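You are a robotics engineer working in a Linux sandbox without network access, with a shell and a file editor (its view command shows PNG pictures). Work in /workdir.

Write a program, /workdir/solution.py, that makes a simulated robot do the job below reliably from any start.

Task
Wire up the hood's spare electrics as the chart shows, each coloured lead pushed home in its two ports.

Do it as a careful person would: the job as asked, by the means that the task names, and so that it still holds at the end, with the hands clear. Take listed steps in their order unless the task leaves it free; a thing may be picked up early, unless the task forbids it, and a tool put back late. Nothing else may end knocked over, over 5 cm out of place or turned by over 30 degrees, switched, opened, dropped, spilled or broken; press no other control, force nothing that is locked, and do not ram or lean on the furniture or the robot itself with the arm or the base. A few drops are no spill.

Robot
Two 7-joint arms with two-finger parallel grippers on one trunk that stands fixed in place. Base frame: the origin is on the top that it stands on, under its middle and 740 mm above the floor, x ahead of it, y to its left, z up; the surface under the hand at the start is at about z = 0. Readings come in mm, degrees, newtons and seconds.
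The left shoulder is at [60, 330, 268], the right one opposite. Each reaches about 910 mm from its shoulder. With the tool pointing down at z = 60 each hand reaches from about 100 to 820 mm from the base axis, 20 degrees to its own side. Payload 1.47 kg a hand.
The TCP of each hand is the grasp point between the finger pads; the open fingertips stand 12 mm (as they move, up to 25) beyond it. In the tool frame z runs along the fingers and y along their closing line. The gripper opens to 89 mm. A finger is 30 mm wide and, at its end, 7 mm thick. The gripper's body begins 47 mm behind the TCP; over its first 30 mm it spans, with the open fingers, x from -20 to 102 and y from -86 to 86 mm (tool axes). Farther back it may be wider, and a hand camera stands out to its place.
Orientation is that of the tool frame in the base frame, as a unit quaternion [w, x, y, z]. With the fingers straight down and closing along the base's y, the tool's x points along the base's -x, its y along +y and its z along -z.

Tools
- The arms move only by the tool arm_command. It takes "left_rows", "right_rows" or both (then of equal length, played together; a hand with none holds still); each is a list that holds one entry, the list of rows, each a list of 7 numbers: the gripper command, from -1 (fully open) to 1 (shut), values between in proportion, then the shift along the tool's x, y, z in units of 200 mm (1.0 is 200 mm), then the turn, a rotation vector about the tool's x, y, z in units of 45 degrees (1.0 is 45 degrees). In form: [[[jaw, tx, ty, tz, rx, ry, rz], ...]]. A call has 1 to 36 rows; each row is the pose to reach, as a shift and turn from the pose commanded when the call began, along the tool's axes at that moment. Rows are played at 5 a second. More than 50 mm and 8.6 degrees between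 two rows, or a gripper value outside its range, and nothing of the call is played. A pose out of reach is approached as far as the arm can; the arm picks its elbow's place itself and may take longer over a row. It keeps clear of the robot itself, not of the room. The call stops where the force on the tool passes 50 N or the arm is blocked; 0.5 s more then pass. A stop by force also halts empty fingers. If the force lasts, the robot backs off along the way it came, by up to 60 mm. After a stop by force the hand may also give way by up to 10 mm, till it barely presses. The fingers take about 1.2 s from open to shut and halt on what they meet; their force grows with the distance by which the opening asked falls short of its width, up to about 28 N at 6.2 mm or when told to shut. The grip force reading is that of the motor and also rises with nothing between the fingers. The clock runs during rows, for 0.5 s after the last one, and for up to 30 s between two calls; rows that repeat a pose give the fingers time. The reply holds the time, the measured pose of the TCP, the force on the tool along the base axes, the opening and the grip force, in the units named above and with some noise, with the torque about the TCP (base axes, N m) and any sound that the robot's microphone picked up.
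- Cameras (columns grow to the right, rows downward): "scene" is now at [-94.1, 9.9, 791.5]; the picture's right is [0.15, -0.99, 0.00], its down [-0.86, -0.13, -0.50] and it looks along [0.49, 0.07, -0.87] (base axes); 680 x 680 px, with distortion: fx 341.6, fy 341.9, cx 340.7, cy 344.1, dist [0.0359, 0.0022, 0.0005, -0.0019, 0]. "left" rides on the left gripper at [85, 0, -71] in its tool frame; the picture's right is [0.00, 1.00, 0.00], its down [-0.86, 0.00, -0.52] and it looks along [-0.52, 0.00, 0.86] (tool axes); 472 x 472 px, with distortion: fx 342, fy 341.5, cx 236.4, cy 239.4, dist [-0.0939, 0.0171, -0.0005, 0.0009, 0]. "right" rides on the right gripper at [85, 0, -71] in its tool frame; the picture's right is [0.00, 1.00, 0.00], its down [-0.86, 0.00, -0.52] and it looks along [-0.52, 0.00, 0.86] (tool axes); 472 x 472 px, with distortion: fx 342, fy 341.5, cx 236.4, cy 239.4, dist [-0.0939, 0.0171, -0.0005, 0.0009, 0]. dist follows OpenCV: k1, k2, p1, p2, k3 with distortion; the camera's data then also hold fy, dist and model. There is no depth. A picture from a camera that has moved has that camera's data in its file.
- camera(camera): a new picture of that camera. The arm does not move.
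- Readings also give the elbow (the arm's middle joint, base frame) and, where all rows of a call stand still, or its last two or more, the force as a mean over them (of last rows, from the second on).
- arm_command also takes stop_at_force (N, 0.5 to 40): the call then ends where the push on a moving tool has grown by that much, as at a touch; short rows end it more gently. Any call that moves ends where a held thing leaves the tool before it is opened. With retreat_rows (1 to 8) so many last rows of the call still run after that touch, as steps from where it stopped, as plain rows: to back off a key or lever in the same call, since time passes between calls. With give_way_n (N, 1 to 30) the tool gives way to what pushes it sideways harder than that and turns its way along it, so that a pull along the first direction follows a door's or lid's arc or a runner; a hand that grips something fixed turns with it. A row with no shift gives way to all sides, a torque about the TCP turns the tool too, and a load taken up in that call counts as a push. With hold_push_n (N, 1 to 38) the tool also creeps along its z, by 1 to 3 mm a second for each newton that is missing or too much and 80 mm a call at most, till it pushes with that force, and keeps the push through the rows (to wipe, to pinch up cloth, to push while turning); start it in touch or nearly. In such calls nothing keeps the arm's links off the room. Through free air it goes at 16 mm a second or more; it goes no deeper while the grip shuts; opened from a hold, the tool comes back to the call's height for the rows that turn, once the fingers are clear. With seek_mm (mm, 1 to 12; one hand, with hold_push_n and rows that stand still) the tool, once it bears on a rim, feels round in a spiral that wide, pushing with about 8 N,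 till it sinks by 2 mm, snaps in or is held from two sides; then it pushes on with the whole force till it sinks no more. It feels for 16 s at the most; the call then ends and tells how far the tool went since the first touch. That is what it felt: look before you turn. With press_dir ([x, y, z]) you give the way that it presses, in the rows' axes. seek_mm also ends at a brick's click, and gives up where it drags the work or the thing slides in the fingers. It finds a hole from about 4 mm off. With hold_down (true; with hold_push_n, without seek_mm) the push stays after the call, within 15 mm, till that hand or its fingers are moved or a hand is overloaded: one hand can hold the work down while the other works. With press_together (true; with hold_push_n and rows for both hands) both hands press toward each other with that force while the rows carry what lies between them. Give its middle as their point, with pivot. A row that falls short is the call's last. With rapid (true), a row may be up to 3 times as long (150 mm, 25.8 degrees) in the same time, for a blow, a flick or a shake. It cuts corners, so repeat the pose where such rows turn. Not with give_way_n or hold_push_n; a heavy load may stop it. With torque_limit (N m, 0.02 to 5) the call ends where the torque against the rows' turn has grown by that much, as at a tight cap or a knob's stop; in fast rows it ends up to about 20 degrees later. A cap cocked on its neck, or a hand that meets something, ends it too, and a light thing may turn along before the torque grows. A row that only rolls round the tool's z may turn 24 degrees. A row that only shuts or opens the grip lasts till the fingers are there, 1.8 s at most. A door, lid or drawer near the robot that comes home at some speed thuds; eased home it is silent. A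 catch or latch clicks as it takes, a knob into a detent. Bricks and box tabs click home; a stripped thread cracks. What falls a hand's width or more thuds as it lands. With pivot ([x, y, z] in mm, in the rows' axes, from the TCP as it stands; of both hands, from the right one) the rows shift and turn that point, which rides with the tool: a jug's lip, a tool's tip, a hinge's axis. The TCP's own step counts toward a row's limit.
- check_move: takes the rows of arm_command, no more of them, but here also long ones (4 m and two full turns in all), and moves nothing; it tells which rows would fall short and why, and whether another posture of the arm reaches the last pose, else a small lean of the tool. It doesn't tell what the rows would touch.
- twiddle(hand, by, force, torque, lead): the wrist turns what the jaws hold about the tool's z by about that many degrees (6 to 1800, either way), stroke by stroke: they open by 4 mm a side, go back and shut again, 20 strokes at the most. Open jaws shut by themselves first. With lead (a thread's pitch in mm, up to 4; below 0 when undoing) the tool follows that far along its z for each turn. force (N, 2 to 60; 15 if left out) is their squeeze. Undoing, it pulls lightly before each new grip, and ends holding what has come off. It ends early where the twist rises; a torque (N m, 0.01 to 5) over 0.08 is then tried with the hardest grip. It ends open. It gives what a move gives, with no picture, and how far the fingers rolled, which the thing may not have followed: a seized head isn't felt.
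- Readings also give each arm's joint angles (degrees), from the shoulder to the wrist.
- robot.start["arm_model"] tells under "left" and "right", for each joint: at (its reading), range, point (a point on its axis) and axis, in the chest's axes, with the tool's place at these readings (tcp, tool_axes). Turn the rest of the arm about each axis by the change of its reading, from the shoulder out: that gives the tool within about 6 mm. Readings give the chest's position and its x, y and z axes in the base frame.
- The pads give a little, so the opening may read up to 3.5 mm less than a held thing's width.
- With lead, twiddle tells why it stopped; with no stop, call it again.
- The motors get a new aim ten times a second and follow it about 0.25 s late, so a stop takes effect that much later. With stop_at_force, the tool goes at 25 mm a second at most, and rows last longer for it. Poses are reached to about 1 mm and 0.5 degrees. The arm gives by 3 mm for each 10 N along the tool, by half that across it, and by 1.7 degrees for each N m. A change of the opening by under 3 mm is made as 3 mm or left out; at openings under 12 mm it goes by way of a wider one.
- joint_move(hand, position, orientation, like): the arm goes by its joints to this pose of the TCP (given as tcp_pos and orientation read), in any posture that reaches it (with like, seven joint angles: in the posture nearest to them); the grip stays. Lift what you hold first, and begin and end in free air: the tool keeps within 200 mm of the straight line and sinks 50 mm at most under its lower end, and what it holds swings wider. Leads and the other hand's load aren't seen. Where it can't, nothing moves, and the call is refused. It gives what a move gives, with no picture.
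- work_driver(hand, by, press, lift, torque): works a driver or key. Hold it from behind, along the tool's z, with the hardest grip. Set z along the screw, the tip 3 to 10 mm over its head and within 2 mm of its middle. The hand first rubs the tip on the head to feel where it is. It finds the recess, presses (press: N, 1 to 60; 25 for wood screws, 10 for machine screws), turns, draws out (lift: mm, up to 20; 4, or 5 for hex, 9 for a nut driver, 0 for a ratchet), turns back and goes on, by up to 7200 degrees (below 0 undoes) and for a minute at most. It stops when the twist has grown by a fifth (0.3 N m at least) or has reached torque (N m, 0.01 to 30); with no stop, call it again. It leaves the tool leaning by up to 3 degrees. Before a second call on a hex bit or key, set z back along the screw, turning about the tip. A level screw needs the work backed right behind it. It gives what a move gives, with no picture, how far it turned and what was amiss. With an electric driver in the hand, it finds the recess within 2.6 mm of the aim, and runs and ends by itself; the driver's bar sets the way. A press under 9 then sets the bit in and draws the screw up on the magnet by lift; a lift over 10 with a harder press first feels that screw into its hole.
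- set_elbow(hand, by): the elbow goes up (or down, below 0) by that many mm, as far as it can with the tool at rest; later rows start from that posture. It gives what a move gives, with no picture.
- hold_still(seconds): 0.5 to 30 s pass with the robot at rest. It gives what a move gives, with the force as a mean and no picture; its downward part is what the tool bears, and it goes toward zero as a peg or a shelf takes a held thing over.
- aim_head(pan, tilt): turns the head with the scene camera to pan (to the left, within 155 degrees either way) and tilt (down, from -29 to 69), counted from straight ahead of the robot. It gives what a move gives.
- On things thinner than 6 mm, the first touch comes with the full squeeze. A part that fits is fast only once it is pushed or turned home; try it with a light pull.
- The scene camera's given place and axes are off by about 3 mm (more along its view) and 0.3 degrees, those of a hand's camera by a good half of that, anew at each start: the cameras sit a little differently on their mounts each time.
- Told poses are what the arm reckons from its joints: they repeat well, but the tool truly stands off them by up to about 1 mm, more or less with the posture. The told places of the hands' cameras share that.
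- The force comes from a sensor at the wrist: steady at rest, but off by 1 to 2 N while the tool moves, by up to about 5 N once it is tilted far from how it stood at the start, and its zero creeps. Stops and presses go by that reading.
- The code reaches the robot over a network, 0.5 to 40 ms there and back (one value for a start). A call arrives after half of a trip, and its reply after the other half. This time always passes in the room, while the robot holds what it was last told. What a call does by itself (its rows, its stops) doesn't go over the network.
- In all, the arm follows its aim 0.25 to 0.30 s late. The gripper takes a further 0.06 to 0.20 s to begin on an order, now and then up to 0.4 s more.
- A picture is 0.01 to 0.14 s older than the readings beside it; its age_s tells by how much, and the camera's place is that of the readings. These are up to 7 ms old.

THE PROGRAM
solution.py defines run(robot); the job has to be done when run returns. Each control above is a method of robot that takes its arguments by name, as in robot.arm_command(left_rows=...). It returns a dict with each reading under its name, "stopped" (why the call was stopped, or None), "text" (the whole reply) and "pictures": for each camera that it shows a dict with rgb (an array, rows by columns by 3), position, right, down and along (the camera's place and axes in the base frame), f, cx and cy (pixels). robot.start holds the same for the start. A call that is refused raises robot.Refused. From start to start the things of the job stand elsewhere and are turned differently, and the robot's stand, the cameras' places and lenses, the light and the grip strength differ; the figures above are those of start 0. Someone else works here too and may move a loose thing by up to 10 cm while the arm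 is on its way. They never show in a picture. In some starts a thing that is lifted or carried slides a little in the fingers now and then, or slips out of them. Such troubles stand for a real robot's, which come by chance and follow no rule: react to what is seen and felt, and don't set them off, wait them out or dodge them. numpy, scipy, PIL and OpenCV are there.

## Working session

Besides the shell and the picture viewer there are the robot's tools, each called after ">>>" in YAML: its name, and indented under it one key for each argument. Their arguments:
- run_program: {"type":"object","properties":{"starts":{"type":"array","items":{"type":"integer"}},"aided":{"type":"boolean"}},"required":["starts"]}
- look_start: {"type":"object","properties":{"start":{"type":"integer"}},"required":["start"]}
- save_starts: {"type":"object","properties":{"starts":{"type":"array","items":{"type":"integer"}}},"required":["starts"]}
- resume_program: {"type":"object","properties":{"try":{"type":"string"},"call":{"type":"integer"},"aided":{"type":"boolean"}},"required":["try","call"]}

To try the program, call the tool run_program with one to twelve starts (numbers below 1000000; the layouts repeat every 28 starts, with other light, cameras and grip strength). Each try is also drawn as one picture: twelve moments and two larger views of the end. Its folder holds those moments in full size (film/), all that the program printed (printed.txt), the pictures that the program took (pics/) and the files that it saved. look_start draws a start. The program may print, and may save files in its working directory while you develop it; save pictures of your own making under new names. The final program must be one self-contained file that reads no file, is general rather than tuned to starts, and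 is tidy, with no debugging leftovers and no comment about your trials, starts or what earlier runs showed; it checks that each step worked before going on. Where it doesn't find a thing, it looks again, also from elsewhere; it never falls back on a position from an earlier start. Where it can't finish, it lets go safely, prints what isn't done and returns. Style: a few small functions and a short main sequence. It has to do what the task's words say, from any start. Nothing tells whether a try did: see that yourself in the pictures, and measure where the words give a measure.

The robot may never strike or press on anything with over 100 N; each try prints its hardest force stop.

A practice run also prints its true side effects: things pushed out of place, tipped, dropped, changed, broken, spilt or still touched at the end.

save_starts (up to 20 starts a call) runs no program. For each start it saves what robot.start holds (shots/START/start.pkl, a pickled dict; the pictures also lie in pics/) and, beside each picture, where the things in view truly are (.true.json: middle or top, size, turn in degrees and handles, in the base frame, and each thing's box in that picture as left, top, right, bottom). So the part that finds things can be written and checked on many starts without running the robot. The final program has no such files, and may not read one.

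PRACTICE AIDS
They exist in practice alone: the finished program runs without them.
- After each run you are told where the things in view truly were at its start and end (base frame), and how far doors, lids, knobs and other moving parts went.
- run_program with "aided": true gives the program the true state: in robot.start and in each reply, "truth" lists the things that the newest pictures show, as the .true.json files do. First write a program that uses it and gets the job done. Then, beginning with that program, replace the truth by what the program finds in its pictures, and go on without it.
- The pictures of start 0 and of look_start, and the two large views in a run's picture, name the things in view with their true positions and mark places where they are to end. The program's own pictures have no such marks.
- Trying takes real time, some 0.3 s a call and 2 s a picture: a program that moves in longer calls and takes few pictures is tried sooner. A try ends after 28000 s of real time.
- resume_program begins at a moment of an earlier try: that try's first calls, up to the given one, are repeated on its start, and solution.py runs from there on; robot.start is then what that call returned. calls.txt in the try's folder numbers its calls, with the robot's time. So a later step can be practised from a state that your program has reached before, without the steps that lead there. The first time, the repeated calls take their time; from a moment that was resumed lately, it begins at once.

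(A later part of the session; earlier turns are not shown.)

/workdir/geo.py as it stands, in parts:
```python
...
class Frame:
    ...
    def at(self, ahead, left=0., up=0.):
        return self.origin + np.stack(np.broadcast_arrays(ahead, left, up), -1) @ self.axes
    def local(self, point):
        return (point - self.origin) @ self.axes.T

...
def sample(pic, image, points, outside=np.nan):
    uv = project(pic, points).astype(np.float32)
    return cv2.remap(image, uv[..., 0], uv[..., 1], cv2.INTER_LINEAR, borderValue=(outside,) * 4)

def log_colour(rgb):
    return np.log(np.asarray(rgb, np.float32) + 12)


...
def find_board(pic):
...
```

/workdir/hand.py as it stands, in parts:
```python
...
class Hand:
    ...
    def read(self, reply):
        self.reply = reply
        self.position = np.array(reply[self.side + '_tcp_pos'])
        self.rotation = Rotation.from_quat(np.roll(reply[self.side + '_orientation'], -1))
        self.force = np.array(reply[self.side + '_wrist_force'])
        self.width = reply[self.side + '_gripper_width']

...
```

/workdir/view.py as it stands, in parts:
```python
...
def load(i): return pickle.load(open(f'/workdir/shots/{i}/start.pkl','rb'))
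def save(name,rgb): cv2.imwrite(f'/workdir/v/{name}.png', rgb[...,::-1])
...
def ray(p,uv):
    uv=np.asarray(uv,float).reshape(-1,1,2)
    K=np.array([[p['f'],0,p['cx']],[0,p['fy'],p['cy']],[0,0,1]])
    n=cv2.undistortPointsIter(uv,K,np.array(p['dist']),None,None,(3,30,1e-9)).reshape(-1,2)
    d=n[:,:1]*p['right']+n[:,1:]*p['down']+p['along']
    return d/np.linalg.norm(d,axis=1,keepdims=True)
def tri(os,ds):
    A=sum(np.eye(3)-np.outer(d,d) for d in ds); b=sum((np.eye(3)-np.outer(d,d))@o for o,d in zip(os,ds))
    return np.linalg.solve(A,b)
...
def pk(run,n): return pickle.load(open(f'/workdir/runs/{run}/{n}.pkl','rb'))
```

```bash
cd /workdir; for R in $(ls runs | tail -4); do echo $R; grep -E 'began|ended' runs/$R/printed.txt; done; cut -c1-420 runs/*_start18/printed.txt | tail -26
```

```text
008_start1
began 1798240860.1606202
ended 1798240906.7449012
008_start18
began 1798240860.5664535
ended 1798240904.551347
008_start21
began 1798240857.499125
ended 1798240901.9590898
008_start5
began 1798240857.7304244
ended 1798240901.6846159
check [340. 238.  26.] -25 {'stopped': None, 'text': 'every row is in reach', 'every row is in reach': '', 'pictures': {}}
check [340. 238.  26.] 0 {'stopped': None, 'text': 'every row is in reach', 'every row is in reach': '', 'pictures': {}}
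left move [340.  237.7 100. ] err [-3.2  6.3 -0.6] [ 1.2  1.  -0. ] j [79.2, -46.6, -65.7, 157.9, -49.6, 59.2, -175.3] el [69.9, 534.0, 485.1] t 15.2 real 2.0 ["left joints allow a turn about the tool's z of: [10.0, -360.0]"]
left move [342.9   7.7 150. ] err [-2.6  6.9 -0.7] [0.1 1.4 0.3] j [122.1, -8.5, -73.1, 133.2, -9.0, 50.5, -125.2] el [117.2, 326.9, 560.0] t 17.7 real 1.7 ["left joints allow a turn about the tool's z of: [90.0, -300.0]"]
left move [330. 330. 330.] err [ 2.6  6.1 -1.2] [0.  1.5 0. ] j [73.2, -63.4, -39.5, 130.4, -34.8, 104.8, -136.5] el [20.8, 573.1, 435.0] t 20.7 real 2.9 ["left joints allow a turn about the tool's z of: [90.0, -360.0]"]
right move [ 375.4 -191.9  380. ] err [-0.  -0.7 -0.1] [ 0.   0.3 -0. ] j [-40.6, -85.1, 37.1, 146.2, 54.1, 72.4, 160.5] el [-138.0, -118.1, 335.0] t 22.4 real 1.7 ["right joints allow a turn about the tool's z of: [10.0, -360.0]"]
right move [ 391.  -236.7  110. ] err [-0.2 -0.1 -0.3] [-0.1  0.  -0.1] j [-24.9, -34.0, 60.2, 167.5, 60.7, 17.2, 158.6] el [-50.0, -229.0, 526.2] t 24.7 real 1.8 ["right joints allow a turn about the tool's z of: [0.0, -360.0]"]
right move [ 393.7 -446.7  110. ] err [-0.2  0.5  0.1] [-0.1 -0.1 -0.1] j [-36.9, -21.3, 22.9, 165.6, 57.2, 17.0, 112.6] el [23.1, -277.1, 558.9] t 27.0 real 2.0 ["right joints allow a turn about the tool's z of: [70.0, -360.0]"]
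right move [ 400.2 -571.6  160. ] err [-0.8  0.3  0.5] [-0.   0.1  0. ] j [-64.7, -5.7, 29.0, 134.2, 3.5, 50.9, 141.2] el [90.2, -334.0, 564.0] t 28.2 real 1.1 ["right joints allow a turn about the tool's z of: [30.0, -320.0]"]
right move [ 398.3 -421.6  160. ] err [-0.3  0.5 -0.2] [ 0.2  0.2 -0.1] j [-53.9, -22.5, 37.9, 146.6, 16.9, 52.9, 150.6] el [42.1, -250.9, 555.0] t 29.5 real 1.6 ["right joints allow a turn about the tool's z of: [60.0, -360.0]"]
right move [ 396.5 -271.6  160. ] err [ 0.  -0.3  0.2] [-0.2 -0.1  0. ] j [-41.0, -30.1, 48.8, 147.6, 27.2, 56.3, 167.1] el [-2.0, -222.8, 539.1] t 31.7 real 1.9 ["right joints allow a turn about the tool's z of: [30.0, -360.0]"]
check [ 345. -192.   26.] 50 {'stopped': None, 'text': 'every row is in reach', 'every row is in reach': '', 'pictures': {}}
check [ 345. -192.   26.] 25 {'stopped': None, 'text': 'every row is in reach', 'every row is in reach': '', 'pictures': {}}
check [ 345. -192.   26.] 0 {'stopped': None, 'text': 'every row is in reach', 'every row is in reach': '', 'pictures': {}}
check [ 348. -392.   26.] 50 {'stopped': None, 'text': 'every row is in reach', 'every row is in reach': '', 'pictures': {}}
check [ 348. -392.   26.] 25 {'stopped': None, 'text': 'every row is in reach', 'every row is in reach': '', 'pictures': {}}
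check [ 348. -392.   26.] 0 {'stopped': None, 'text': 'every row is in reach', 'every row is in reach': '', 'pictures': {}}
check [ 350. -522.   26.] 50 {'stopped': None, 'text': 'every row is in reach', 'every row is in reach': '', 'pictures': {}}
check [ 350. -522.   26.] 25 {'stopped': None, 'text': 'every row is in reach', 'every row is in reach': '', 'pictures': {}}
check [ 350. -522.   26.] 0 {'stopped': None, 'text': 'every row is in reach', 'every row is in reach': '', 'pictures': {}}
check [ 351. -622.   26.] 50 {'stopped': None, 'text': 'every row is in reach', 'every row is in reach': '', 'pictures': {}}
check [ 351. -622.   26.] 25 {'stopped': None, 'text': 'every row is in reach', 'every row is in reach': '', 'pictures': {}}
check [ 351. -622.   26.] 0 {'stopped': None, 'text': 'every row is in reach', 'every row is in reach': '', 'pictures': {}}
right move [ 350.9 -622.2  100. ] err [ 0.6  0.7 -0.1] [-0.2 -0.1 -0.1] j [-59.2, 1.1, 14.2, 139.0, -0.4, 40.1, 85.1] el [99.8, -371.8, 560.2] t 34.6 real 2.4 ["right joints allow a turn about the tool's z of: [90.0, -260.0]"]
right move [ 348.  -392.2  150. ] err [-0.3 -0.3 -0.3] [0.1 0.1 0.1] j [-47.2, -35.1, 35.0, 156.9, 23.5, 55.5, 148.9] el [-8.0, -212.0, 532.0] t 37.4 real 1.4 ["right joints allow a turn about the tool's z of: [60.0, -360.0]"]
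ended 1798240904.551347
```

```bash
cd /workdir
cat > kin.py <<'EOF'
import numpy as np
from scipy.spatial.transform import Rotation
class Chain:
    def __init__(s, model, chest):
        s.at=np.radians(model['at']); s.points=np.array(model['point'])+chest; s.axes=np.array(model['axis'])
        s.axes/=np.linalg.norm(s.axes,axis=1,keepdims=True)
        s.tcp=np.array(model['tcp'])+chest; s.R=Rotation.from_matrix(np.array(model['tool_axes']).T).as_matrix()
        s.lo,s.hi=np.radians(model['range']).T
    def fk(s,q):
        R,t=np.eye(3),np.zeros(3); P,A=[],[]
        for p,a,T in zip(s.points,s.axes,Rotation.from_rotvec(s.axes*(q-s.at)[:,None]).as_matrix()):
            P.append(R@p+t); A.append(R@a)
            t=t+R@(p-T@p); R=R@T
        return R@s.tcp+t,R@s.R,np.array(P),np.array(A)
    def step(s,q,p,R,W=np.ones(7),bias=None,it=20):
        for _ in range(it):
            p0,R0,P,A=s.fk(q)
            e=np.r_[(p-p0)/1000,Rotation.from_matrix(R@R0.T).as_rotvec()*0.3]
            if np.linalg.norm(e)<1e-4: break
            J=np.vstack([np.cross(A,p0-P).T/1000,A.T*0.3]); w=W.copy()
            for _ in range(3):
                Jw=J*w; dq=w*(Jw.T@np.linalg.solve(Jw@Jw.T+1e-5*np.eye(6),e))
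                out=((q+dq>s.hi)|(q+dq<s.lo))&(w>0)
                if not out.any(): break
                w[out]=0
            q=q+dq
        return q
EOF
cat > t1.py <<'EOF'
from view import *
from kin import *
import re,sys
for st in (1,18):
    s=load(st); txt=open(f'runs/008_start{st}/printed.txt').read()
    for side in ('left','right'):
        C=Chain(s['arm_model'][side],np.array(s['chest position'])); q=C.at.copy()
        for l in txt.split('\n'):
            if not l.startswith(side+' move'): continue
            q1=np.radians(eval(re.search(r' j (\[.*?\])',l).group(1))); el=eval(re.search(r' el (\[.*?\])',l).group(1))
            p0,R0,_,_=C.fk(q); p1,R1,P1,_=C.fk(q1); rv=Rotation.from_matrix(R0.T@R1).as_rotvec(); qq=q.copy()
            for k in np.linspace(0,1,30): qq=C.step(qq,p0+k*(p1-p0),R0@Rotation.from_rotvec(rv*k).as_matrix())
            print(st,side,p1.round(),np.degrees(q1).round(),'pred-true',np.degrees(qq-q1).round(),'el',P1[3].round(),(C.fk(qq)[2][3]-P1[3]).round())
            q=q1
EOF
python3 t1.py; python3 -c "
from view import *
save('a',np.hstack([load(i)['pictures']['scene']['rgb'][:400,340:] for i in (1,8,4,21,36)]))"
```

```text
1 left [331. -35. 381.] [ 80. -19.  -7. 122. -46.  69. -94.] pred-true [ 1. -0. -1. -0. -0.  0.  0.] el [ 58. 377. 562.] [ 2.  0. -0.]
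1 left [345.  34. 111.] [ 72.  -7. -22. 150. -49.  29. -87.] pred-true [ 1. -0. -1. -0. -0.  0.  0.] el [ 83. 322. 565.] [ 0.  0. -0.]
1 left [343. 254. 109.] [  46.  -46.  -42.  176.  -70.   34. -114.] pred-true [-1.  1.  1.  0.  1. -1. -1.] el [-44. 487. 499.] [-1. -5.  2.]
1 left [348. 343. 160.] [  52.  -51.  -52.  155.  -41.   68. -148.] pred-true [ 0. -0. -0. -0. -0.  0.  0.] el [-33. 518. 479.] [ 0.  1. -1.]
1 left [349. 194. 160.] [  71.  -34.  -44.  151.  -28.   58. -132.] pred-true [ 1. -0. -1. -0. -1.  0.  1.] el [ 52. 468. 531.] [ 2.  3. -1.]
1 left [350.  43. 160.] [  90.   -9.  -45.  136.   -8.   51. -129.] pred-true [-1.  0.  1.  0.  0. -0. -0.] el [ 97. 340. 563.] [-0. -0.  0.]
1 left [302. 371. 104.] [  71. -116.  -68.  162.  -77.  122. -176.] pred-true [ -3.  16.  -1.   0.   5. -14.   1.] el [ 18. 603. 158.] [-21.  16.  77.]
1 left [317. 142. 153.] [116. -73. -66. 147. -61.  88. -90.] pred-true [  6. -12.   1.  -1.  -6.  11.   5.] el [224. 555. 374.] [ 31.  -5. -61.]
1 left [339. 307. 335.] [  99.  -78.  -39.  127.  -44.  119. -113.] pred-true [ 0. -0.  0. -0. -0.  0.  0.] el [137. 599. 370.] [ 1. -0. -0.]
1 right [ 331. -330.  331.] [  48.  -50.  -29.  134.  -22.   92. -153.] pred-true [ 1. -0. -0. -0. -0.  0.  0.] el [ -53. -491.  491.] [ 1. -3. -1.]
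1 right [330. -36. 380.] [  48.  -34.   13.  134.  -33.   60. -108.] pred-true [ 0.  0. -0. -0. -0.  0.  0.] el [ -30. -412.  540.] [ 0. -0.  0.]
1 right [345. -81. 110.] [ 40. -13.   5. 158. -44.  23. -96.] pred-true [-0. -0.  0.  0.  0. -0. -0.] el [  44. -337.  565.] [-0.  0. -0.]
1 right [ 346. -292.  109.] [  21.  -43.  -29.  180.  -53.   21. -138.] pred-true [-0.  0.  0.  0.  0. -0. -0.] el [ -86. -414.  513.] [-0.  0.  0.]
1 right [ 351. -416.  159.] [  34.  -42.  -48.  153.  -34.   62. -169.] pred-true [-2.  1.  2.  0.  2. -1. -1.] el [ -58. -457.  510.] [1. 9. 5.]
1 right [ 351. -266.  160.] [  47.  -35.  -34.  156.  -22.   57. -149.] pred-true [ 0. -0. -0. -0. -0.  0.  0.] el [ -10. -448.  532.] [ 0. -1. -0.]
1 right [ 350. -117.  160.] [  61.  -17.  -24.  145.   -9.   51. -136.] pred-true [ 1. -0. -0. -0. -0.  0.  0.] el [  59. -377.  562.] [ 1. -1. -0.]
1 right [ 317. -346.  120.] [  52.  -59.  -57.  163.  -51.   69. -176.] pred-true [ 2. -2. -1. -0. -2.  2.  1.] el [ -50. -543.  444.] [  3.  -9. -10.]
1 right [ 301. -236.  150.] [  61.  -48.  -39.  162.  -32.   63. -132.] pred-true [ 1. -0. -0. -0. -0.  0.  0.] el [  -5. -513.  494.] [ 1. -2. -1.]
18 left [ 378. -186.  379.] [ 55.  14.  19.  86. -45.  73. -95.] pred-true [ 1. -0. -1.  0.  0. -0. -0.] el [113. 224. 541.] [-1. -0.  0.]
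18 left [ 386. -116.  108.] [ 44.  19.  16. 118. -43.  40. -88.] pred-true [ 1. -0. -1.  0.  1. -0. -0.] el [154. 219. 528.] [-2. -1.  0.]
18 left [382. 104. 108.] [  30.  -10.    7.  156.  -40.   20. -106.] pred-true [ 1.  0. -1. -0. -0.  0.  0.] el [ 55. 325. 566.] [1. 1. 0.]
18 left [388. 194. 158.] [  40.  -17.  -18.  146.   -5.   52. -153.] pred-true [-2.  0.  2.  0.  1. -0. -1.] el [ 42. 366. 563.] [-2. -3.  0.]
18 left [390.  45. 157.] [  48.   -1.   -8.  130.    1.   52. -140.] pred-true [ 1. -0. -1.  0. -0. -0.  0.] el [ 98. 298. 562.] [0. 0. 0.]
18 left [ 392. -105.  157.] [  53.   19.   -1.  104.    2.   58. -128.] pred-true [ 1.  0. -2.  0.  1.  0. -0.] el [149. 213. 527.] [-2. -1. -0.]
18 left [337. 244.  99.] [  79.  -47.  -66.  158.  -50.   59. -175.] pred-true [ 0. -0. -0. -0. -0.  0.  0.] el [ 70. 533. 485.] [ 1.  2. -2.]
18 left [340.  14. 150.] [ 122.   -8.  -73.  133.   -9.   50. -125.] pred-true [-6.  2.  5.  0.  3. -0. -2.] el [118. 327. 560.] [-8. -7.  1.]
18 left [333. 336. 329.] [  73.  -63.  -40.  130.  -35.  105. -136.] pred-true [ 0. -0. -0. -0. -0.  0.  0.] el [ 22. 573. 436.] [ 1.  1. -1.]
18 right [ 329. -330.  330.] [-53. -53.  32. 134.  25.  94. 149.] pred-true [-1. -0.  0. -0.  0.  0. -0.] el [ -42. -148.  480.] [ 2.  3. -1.]
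18 right [ 375. -193.  380.] [-41. -85.  37. 146.  54.  72. 160.] pred-true [ 0.  0. -0.  0. -0. -0.  0.] el [-138. -118.  335.] [-1. -1.  1.]
18 right [ 391. -237.  110.] [-25. -34.  60. 168.  61.  17. 159.] pred-true [-19. -40.  18.  -3.  28.  39. -14.] el [ -50. -229.  526.] [ -54.  129. -165.]
18 right [ 393. -446.  110.] [-37. -21.  23. 166.  57.  17. 113.] pred-true [-1. -0.  1. -0.  0.  0. -0.] el [  23. -277.  559.] [ 0.  1. -0.]
18 right [ 400. -571.  161.] [-65.  -6.  29. 134.   4.  51. 141.] pred-true [-0. -0.  0. -0.  0.  0. -0.] el [  90. -334.  564.] [ 0.  0. -0.]
18 right [ 398. -421.  159.] [-54. -22.  38. 147.  17.  53. 151.] pred-true [ 1.  0. -1.  0. -1. -0.  0.] el [  43. -251.  555.] [-1. -2.  1.]
18 right [ 396. -272.  160.] [-41. -30.  49. 148.  27.  56. 167.] pred-true [-0. -0.  0. -0.  0.  0. -0.] el [  -2. -223.  539.] [-0.  2. -1.]
18 right [ 352. -622.  100.] [-59.   1.  14. 139.  -0.  40.  85.] pred-true [-2.  0.  2. -0. -0.  0.  0.] el [ 100. -372.  560.] [-0. -0. -0.]
18 right [ 348. -393.  150.] [-47. -35.  35. 157.  24.  56. 149.] pred-true [ 2.  1. -2.  0. -1. -0.  1.] el [  -8. -212.  533.] [-2. -6.  2.]
```

View /workdir/v/a.png

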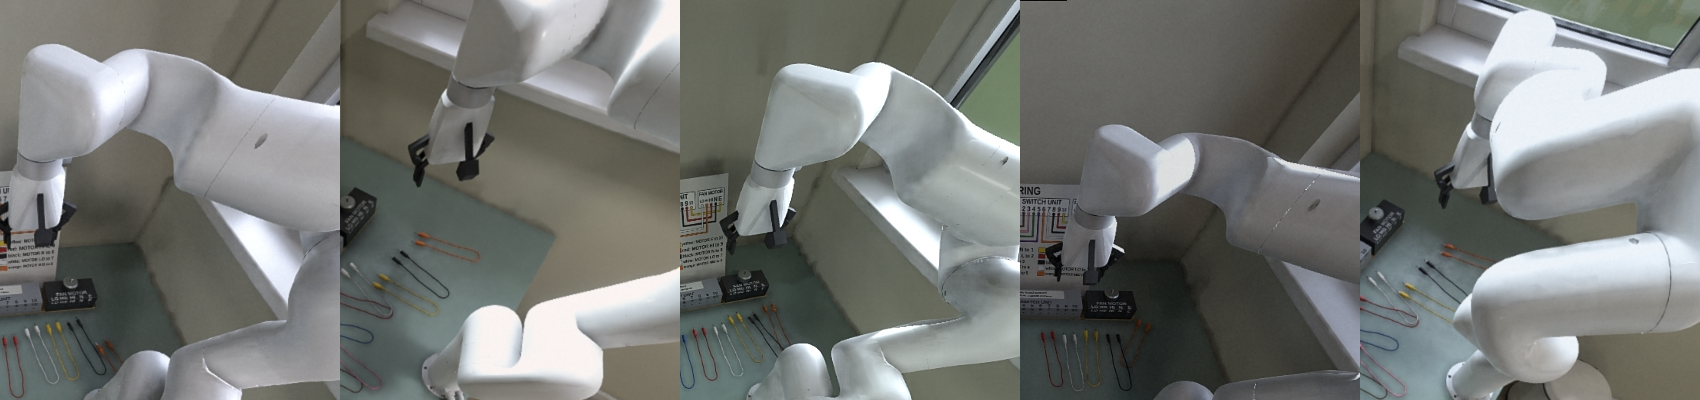

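```bash
cd /workdir
python3 -c "
from view import *
from geo import *
def rr(i,uv):
    p=load(i)['pictures']['scene']; f,_=find_board(p); return f.local(p['position']), ray(p,uv)[0]@f.axes.T
for obs in ([(8,(367,38)),(36,(380,56)),(4,(495,178))],[(8,(381,13)),(36,(394,31)),(4,(510,168))]):
    R=[rr(*o) for o in obs]; print(tri([r[0] for r in R],[r[1] for r in R]).round())
ims=[]
for st in (1,5,18,21):
    S=pk(f'008_start{st}','shots')
    ims.append(np.hstack([S[k]['rgb'][::-1,::-1] for k in ('leftchart','port-255','look230','look-230')]))
save('a',np.vstack(ims))
"
```

```text
[ 225. -610.  294.]
[ 190. -614.  347.]
```

View /workdir/v/a.png

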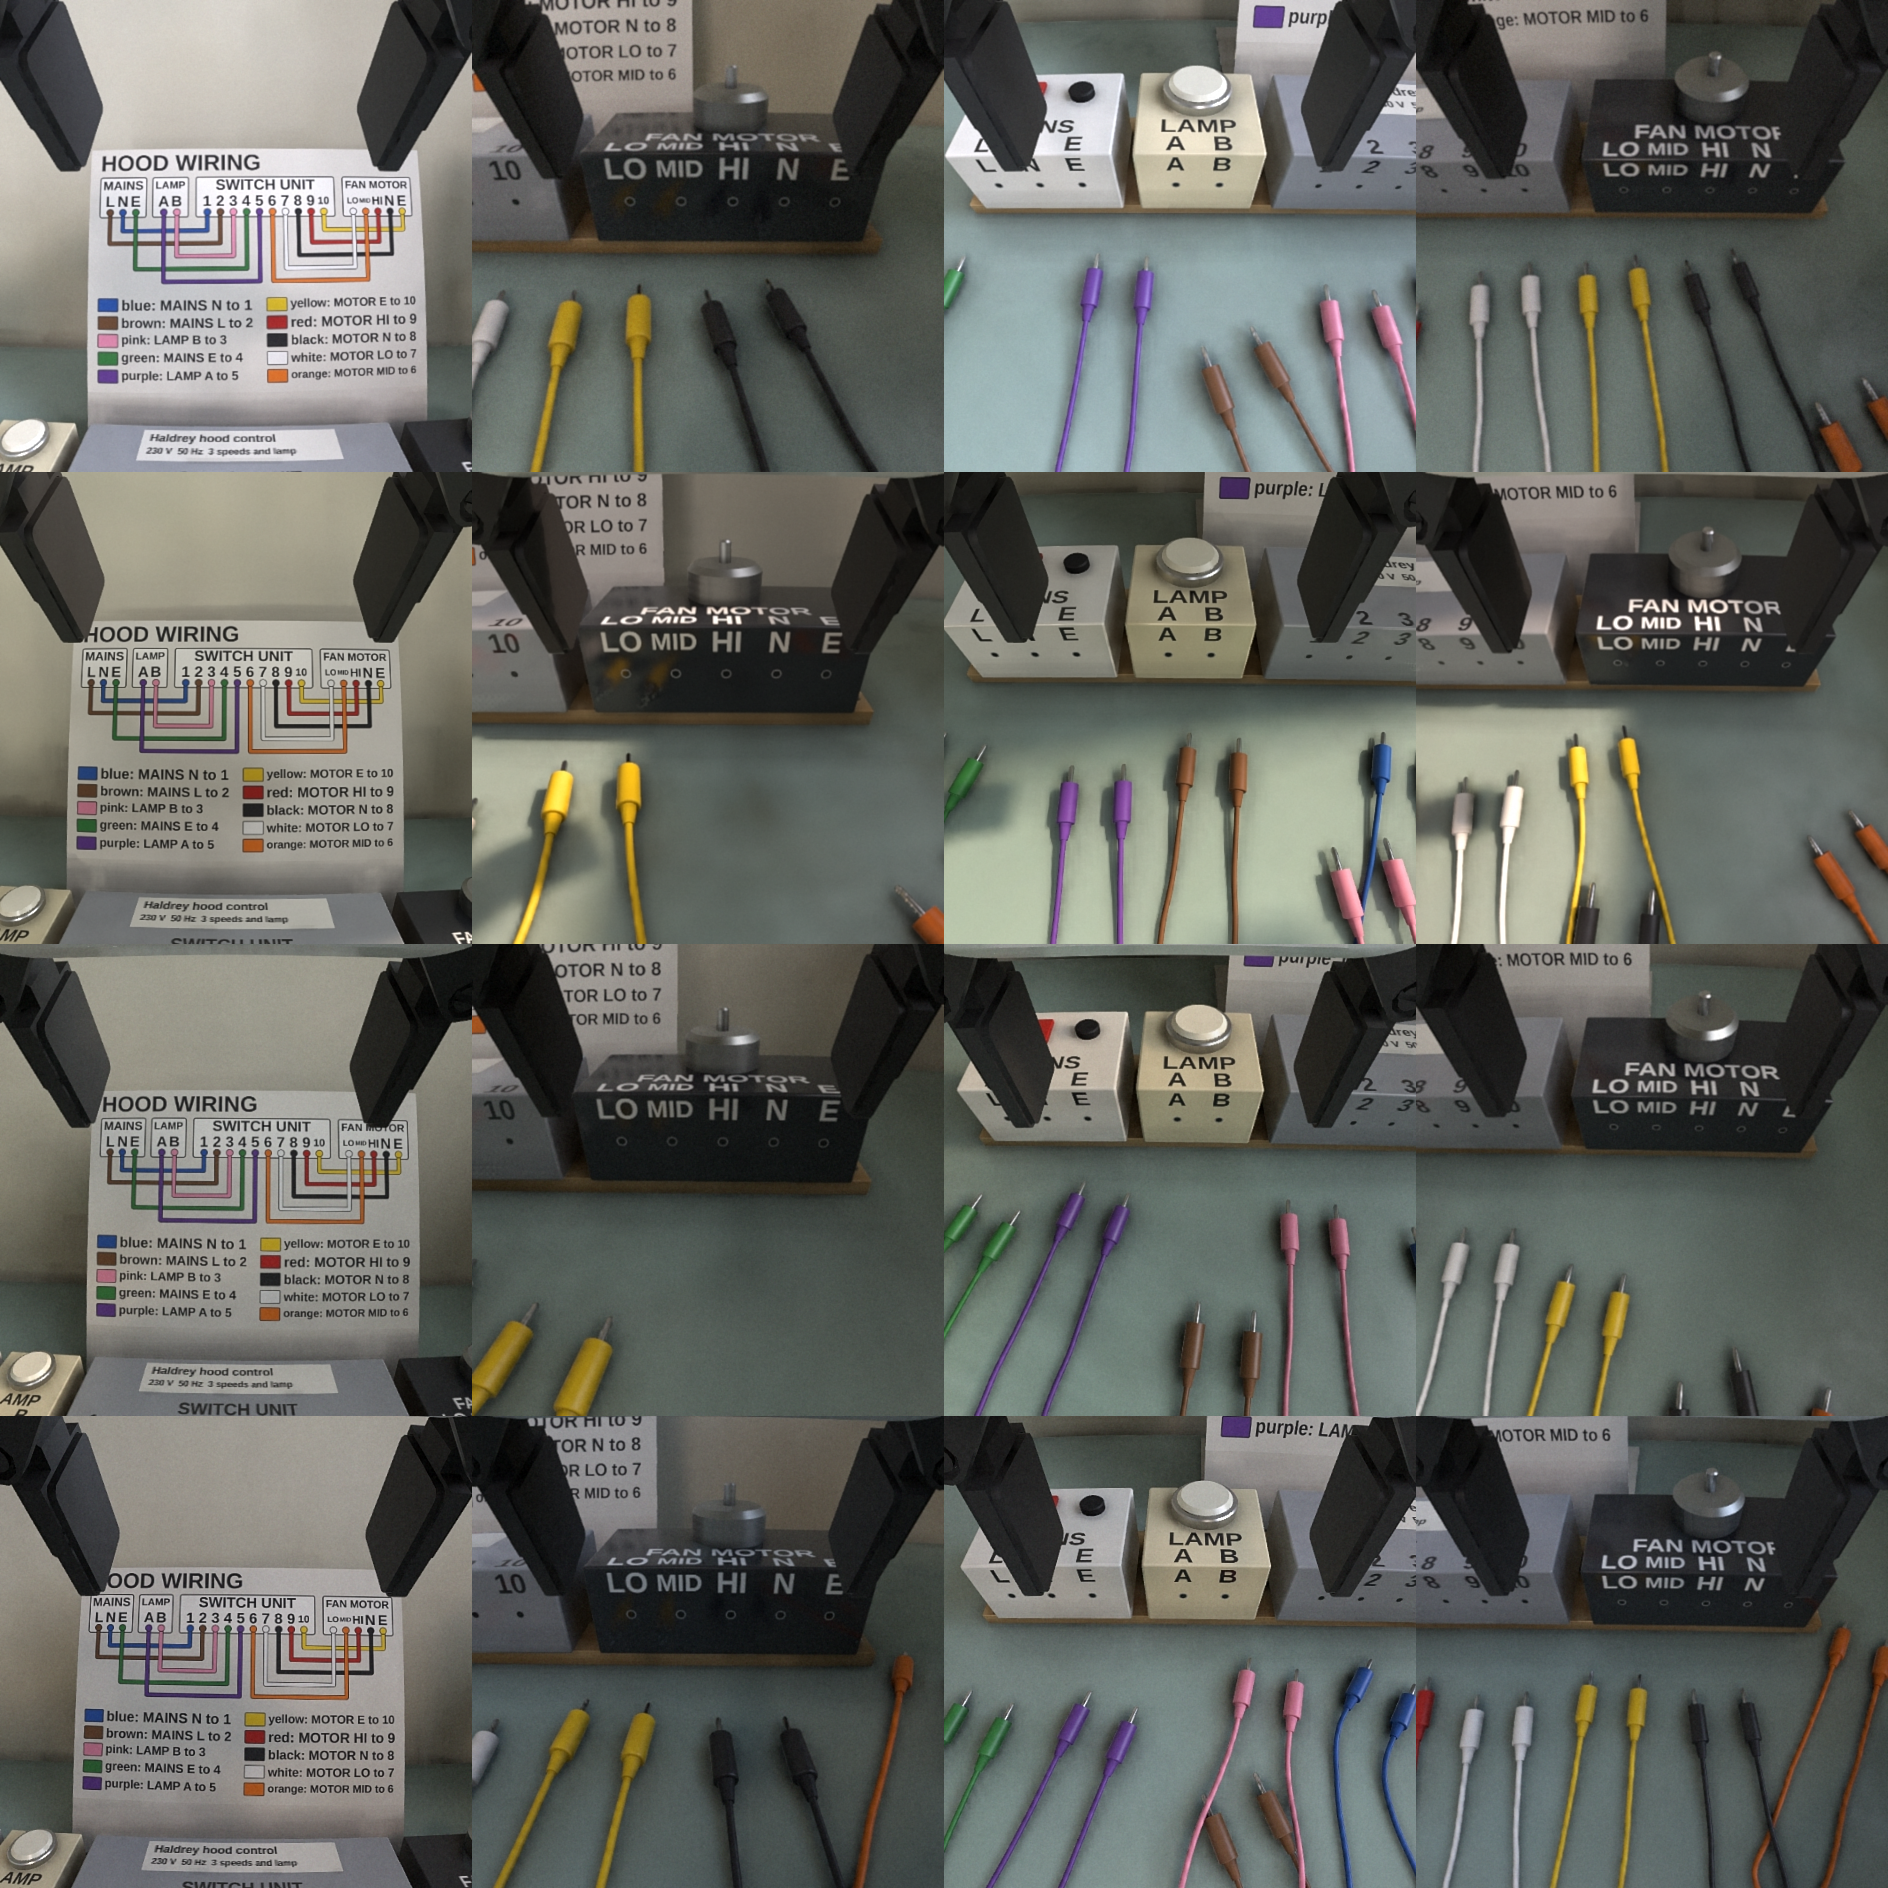

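```bash
cd /workdir
cat > ports.py <<'EOF'
from geo import *
PORT_Z = 42.
PORTS = np.r_[360, 330, 300, 235, 205, 135:-136:-30, -205:-326:-30]
def spots(view, step):
    """Response to a small dark hole, with or without a light rim."""
    grey = view.mean(-1)
    blur = lambda mm: cv2.GaussianBlur(grey, (0, 0), mm / step)
    return blur(2.0) - blur(1.0)
EOF
cat > t2.py <<'EOF'
from view import *
from ports import *
ims=[]
for st in (1,5,18,21):
    S=pk(f'008_start{st}','shots'); B=Frame(*S['board'])
    p=S['leftchart']
    h,v=np.meshgrid(np.arange(20,-30,-.5),np.arange(230,-230,-.25),indexing='ij')
    im=sample(p,p['rgb'],B.at(218+h*np.sin(np.radians(20)),v,275+h*np.cos(np.radians(20))),0)
    for k in range(-200,201,20): cv2.putText(im,'|%d'%k,((230-k)*4-2,95),0,0.4,(255,0,0))
    ims.append(im)
for st in (1,5):
  S=pk(f'008_start{st}','shots'); B=Frame(*S['board'])
  for c in (290,70,-45,-255):
    p=S[f'port{c}']
    z,v=np.meshgrid(np.arange(52,32,-.25),c+np.arange(115,-115,-.125),indexing='ij')
    im=sample(p,p['rgb'],B.at(0,v,z),0)
    ims.append(np.clip(im*1.5,0,255).astype(np.uint8))
save('a',np.vstack(ims))
EOF
python3 t2.py
```

```text
(no output)
```

View /workdir/v/a.png

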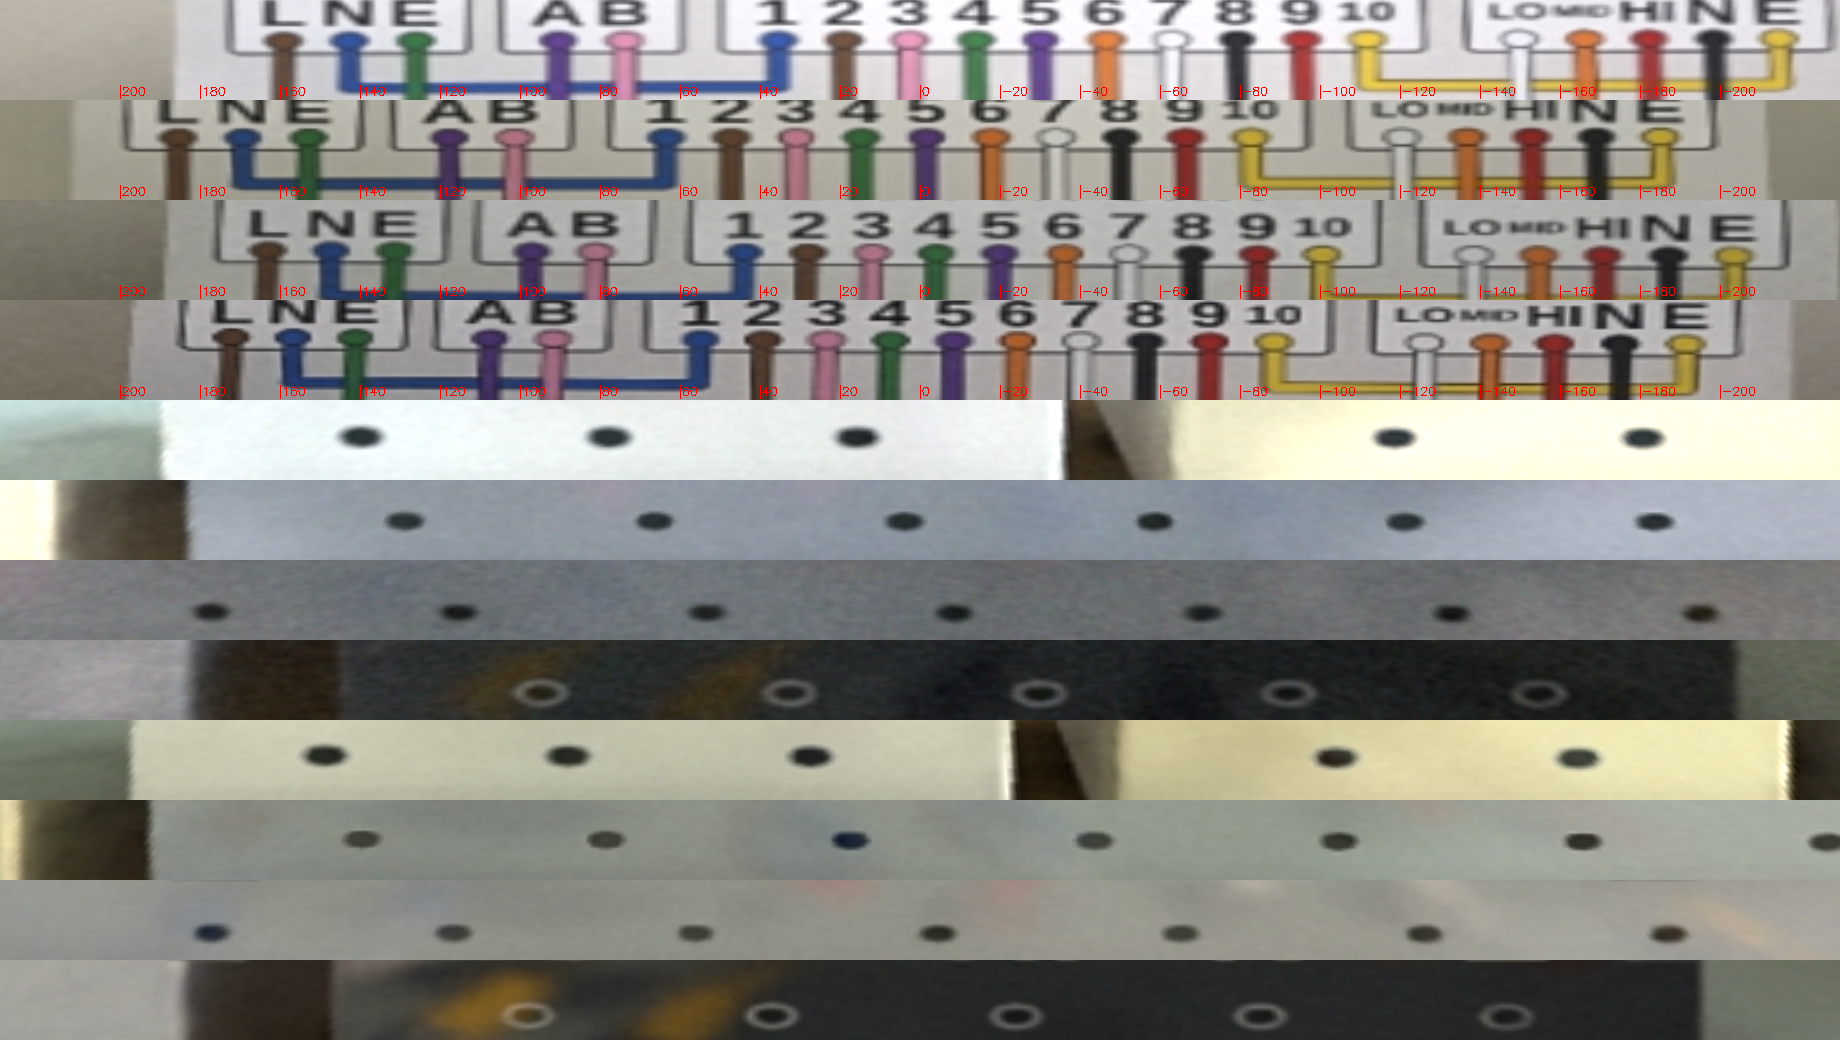

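```bash
cd /workdir
cat > t3.py <<'EOF'
from view import *
from geo import *
import os
acc=[];cp=[]
for i in sorted(map(int,os.listdir('shots'))):
    s=load(i)
    for side in ('left','right'):
        p=s['pictures'][side]; R=Rotation.from_quat(np.roll(s[side+'_orientation'],-1)); t=np.array(s[side+'_tcp_pos']); w=s[side+'_gripper_width']
        cp.append([*R.inv().apply(p['position']-t),*R.inv().apply(p['along']),p['f'],w])
        z,x=np.meshgrid(np.arange(-35,25,.1),np.arange(-30,40,.1),indexing='ij')
        for sg in (1,-1):
            P=np.stack([x,0*x+sg*w/2,z],-1)@R.as_matrix().T+t
            im=sample(p,log_colour(p['rgb']),P).mean(-1)
            acc.append(im)
print(np.mean(cp,0).round(2),np.std(cp,0).round(2),np.min(cp,0).round(2),np.max(cp,0).round(2))
m=np.nanmean(acc,0); m=np.nan_to_num((m-3.3)/(5.0-3.3)); im=np.dstack([np.clip(m,0,1)*255]*3).astype(np.uint8)
for k in range(-30,40,5):
    cv2.line(im,((k+30)*10,0),((k+30)*10,600),(255,0,0)); cv2.putText(im,str(k),((k+30)*10,12),0,.4,(0,0,255))
    cv2.line(im,(0,(k+35)*10),(700,(k+35)*10),(255,0,0)); cv2.putText(im,str(k),(0,(k+35)*10),0,.4,(0,0,255))
save('a',im)
g=cv2.GaussianBlur(np.nan_to_num(m).astype(np.float32),(0,0),3); gz,gx=np.gradient(g)
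for z in (-25,-20,-15,-10,-5,0,5): r=(z+35)*10; print('z',z,'x',np.argmin(gx[r,100:200])/10-20)
for x in (-10,-5,0,5,10,13): c=(x+30)*10; print('x',x,'z',np.argmax(gz[400:550,c])/10+5)
EOF
python3 t3.py 2>&1 | grep -v Warn
```

```text
  m=np.nanmean(acc,0); m=np.nan_to_num((m-3.3)/(5.0-3.3)); im=np.dstack([np.clip(m,0,1)*255]*3).astype(np.uint8)
[ 8.504e+01  1.000e-02 -7.089e+01 -5.200e-01 -0.000e+00  8.600e-01
  3.420e+02  8.881e+01] [0.45 0.44 0.19 0.   0.   0.   0.   0.08] [ 84.16  -0.89 -71.4   -0.52  -0.     0.85 342.    88.7 ] [ 85.94   0.93 -70.4   -0.52   0.     0.86 342.    89.  ]
z -25 x -12.9
z -20 x -12.7
z -15 x -13.1
z -10 x -12.6
z -5 x -12.9
z 0 x -12.5
z 5 x -13.5
x -10 z 12.9
x -5 z 8.2
x 0 z 8.1
x 5 z 8.2
x 10 z 8.2
x 13 z 8.1
```

View /workdir/v/a.png

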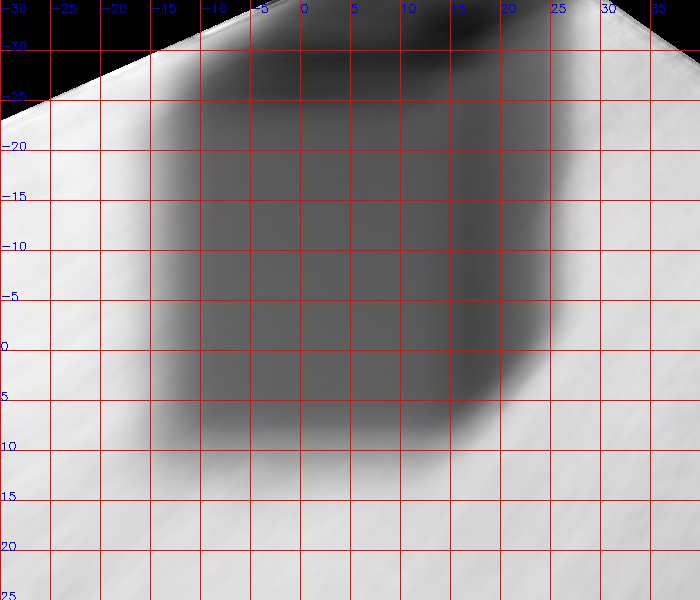

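```bash
cd /workdir; cat > calib.py <<'EOF'
from geo import *
# The open finger as the hand camera sees it: corners (tool x, z) in the plane of its pad.
FINGER = np.array([(-14, -24), (-14, 9.8), (14.5, 9.8), (26, -1.5), (26, -25)])

def camera_error(pic, position, rotation, width):
    """How far the hand camera sits off its told place, from the outline of the open fingers."""
    edge = np.diff(FINGER, axis=0)[:, None]
    along = FINGER[:-1, None] + np.linspace(.2, .8, 15)[:, None] * edge
    outward = edge[..., ::-1] * (-1, 1) / np.linalg.norm(edge, axis=-1, keepdims=True)
    xz = np.array([along + outward, along - outward]).reshape(2, -1, 2)
    points = np.concatenate([np.insert(xz, 1, y, -1) for y in (width / 2, -width / 2)], 1)
    grey = log_colour(pic['rgb']).mean(-1)
    error = np.zeros(3)
    for blur in (4, 1.2):
        image = cv2.GaussianBlur(grey, (0, 0), blur)

        def misfit(shift):
            out, inside = sample(pic, image, position + (points - shift) @ rotation.as_matrix().T)
            return -np.nanmean(out - inside)
        error = optimize.minimize(misfit, error, method='Nelder-Mead', options=dict(
            initial_simplex=error + np.eye(4, 3), xatol=.05)).x
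    return error
EOF
cat > t3.py <<'EOF'
from view import *
from calib import *
import os
acc=[];E=[];T=[]
for i in sorted(map(int,os.listdir('shots'))):
    s=load(i)
    for side in ('left','right'):
        p=s['pictures'][side]; R=Rotation.from_quat(np.roll(s[side+'_orientation'],-1)); t=np.array(s[side+'_tcp_pos']); w=s[side+'_gripper_width']
        e=camera_error(p,t,R,w); E.append(e); T.append(R.inv().apply(p['position']-t)+e)
        z,x=np.meshgrid(np.arange(-35,25,.1),np.arange(-30,40,.1),indexing='ij')
        for sg in (1,-1):
            P=(np.stack([x,0*x+sg*w/2,z],-1)-e)@R.as_matrix().T+t
            acc.append(sample(p,log_colour(p['rgb']),P).mean(-1))
E=np.array(E);print(E.mean(0).round(2),E.std(0).round(2),E.min(0).round(1),E.max(0).round(1)); print(np.mean(T,0).round(2),np.std(T,0).round(2)); print(np.corrcoef(E.T).round(2))
m=np.nanmean(acc,0); m=np.nan_to_num((m-3.3)/(5.0-3.3)); im=np.dstack([np.clip(m,0,1)*255]*3).astype(np.uint8)
cv2.polylines(im,[((FINGER+(30,35))*10).astype(np.int32)],False,(255,0,0))
save('a',im)
for st in (1,5,18,21):
    s=load(st);S=pk(f'008_start{st}','shots')
    for side,ks in (('left',('leftchart','look380')),('right',('rightchart','look-380'))):
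        R=Rotation.from_quat(np.roll(s[side+'_orientation'],-1)); t=np.array(s[side+'_tcp_pos']);p=s['pictures'][side]
        print(st,side,camera_error(p,t,R,88.8).round(1),R.inv().apply(p['position']-t).round(1),[(camera_error(S[k],S[k]['tcp'],Rotation.from_quat(S[k]['q']),88.8).round(1),Rotation.from_quat(S[k]['q']).inv().apply(S[k]['position']-S[k]['tcp']).round(1)) for k in ks])
EOF
python3 -W ignore t3.py 2>&1 | sed 's/array//g'
```

```text
[ 0.25  0.06 -0.76] [1.31 1.08 1.98] [-3.1 -2.5 -5.2] [4.2 3.6 3.1]
[ 8.530e+01  8.000e-02 -7.166e+01] [1.2  0.99 2.01]
[[ 1.    0.14 -0.53]
 [ 0.14  1.   -0.17]
 [-0.53 -0.17  1.  ]]
1 left [-0.6 -1.5  3. ] [ 85.1  -0.4 -70.9] [(([-0.8, -1.4,  2.9]), ([ 85.3,  -0.4, -71. ])), (([-1. , -1.5,  2.7]), ([ 85.5,  -0.4, -70.7]))]
1 right [-0.4 -0.5 -0.1] [ 84.6   0.7 -70.9] [(([-0.4, -0.2, -0.4]), ([ 84.8,   0.6, -70.6])), (([-0.6, -0.6, -0.3]), ([ 84.8,   0.8, -71. ]))]
5 left [ 0.8 -2.5  0.8] [ 85.4   0.3 -70.7] [(([ 1.1, -1.9,  1. ]), ([ 85.1,  -0.2, -71.1])), (([ 0.9, -2.4,  1.1]), ([ 85.4,   0.2, -71.1]))]
5 right [ 0.7  0.8 -3.3] [ 84.6   0.  -70.7] [(([ 0.8,  1.1, -3.4]), ([ 84.8,  -0.2, -70.3])), (([ 1.3,  1.5, -2.7]), ([ 84.2,  -0.7, -71.1]))]
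18 left [ 1.  -1.4 -4.9] [ 84.9  -0.5 -71. ] [(([ 0.9, -1.3, -5.3]), ([ 85.1,  -0.8, -70.7])), (([ 0.9, -1.1, -5.2]), ([ 85.1,  -1. , -70.8]))]
18 right [ 0.6 -0.7  0.2] [ 85.    0.6 -71. ] [(([ 0.6, -1. ,  0.4]), ([ 85. ,   1.1, -71.4])), (([ 0.7, -1.1,  0.1]), ([ 84.9,   0.7, -71. ]))]
21 left [-0.2  3.6 -1.7] [ 85.   -0.7 -71.1] [(([-0. ,  3.1, -1.7]), ([ 84.8,  -0.4, -71. ])), (([ 0.3,  3.2, -1.5]), ([ 84.6,  -0.6, -71.2]))]
21 right [ 0.5 -0.3 -2.7] [ 85.2   0.4 -71.1] [(([ 0.8, -0.6, -2.7]), ([ 84.9,   0.7, -71.2])), (([ 0.4, -0.5, -2.6]), ([ 85.1,   0.7, -71.2]))]
```

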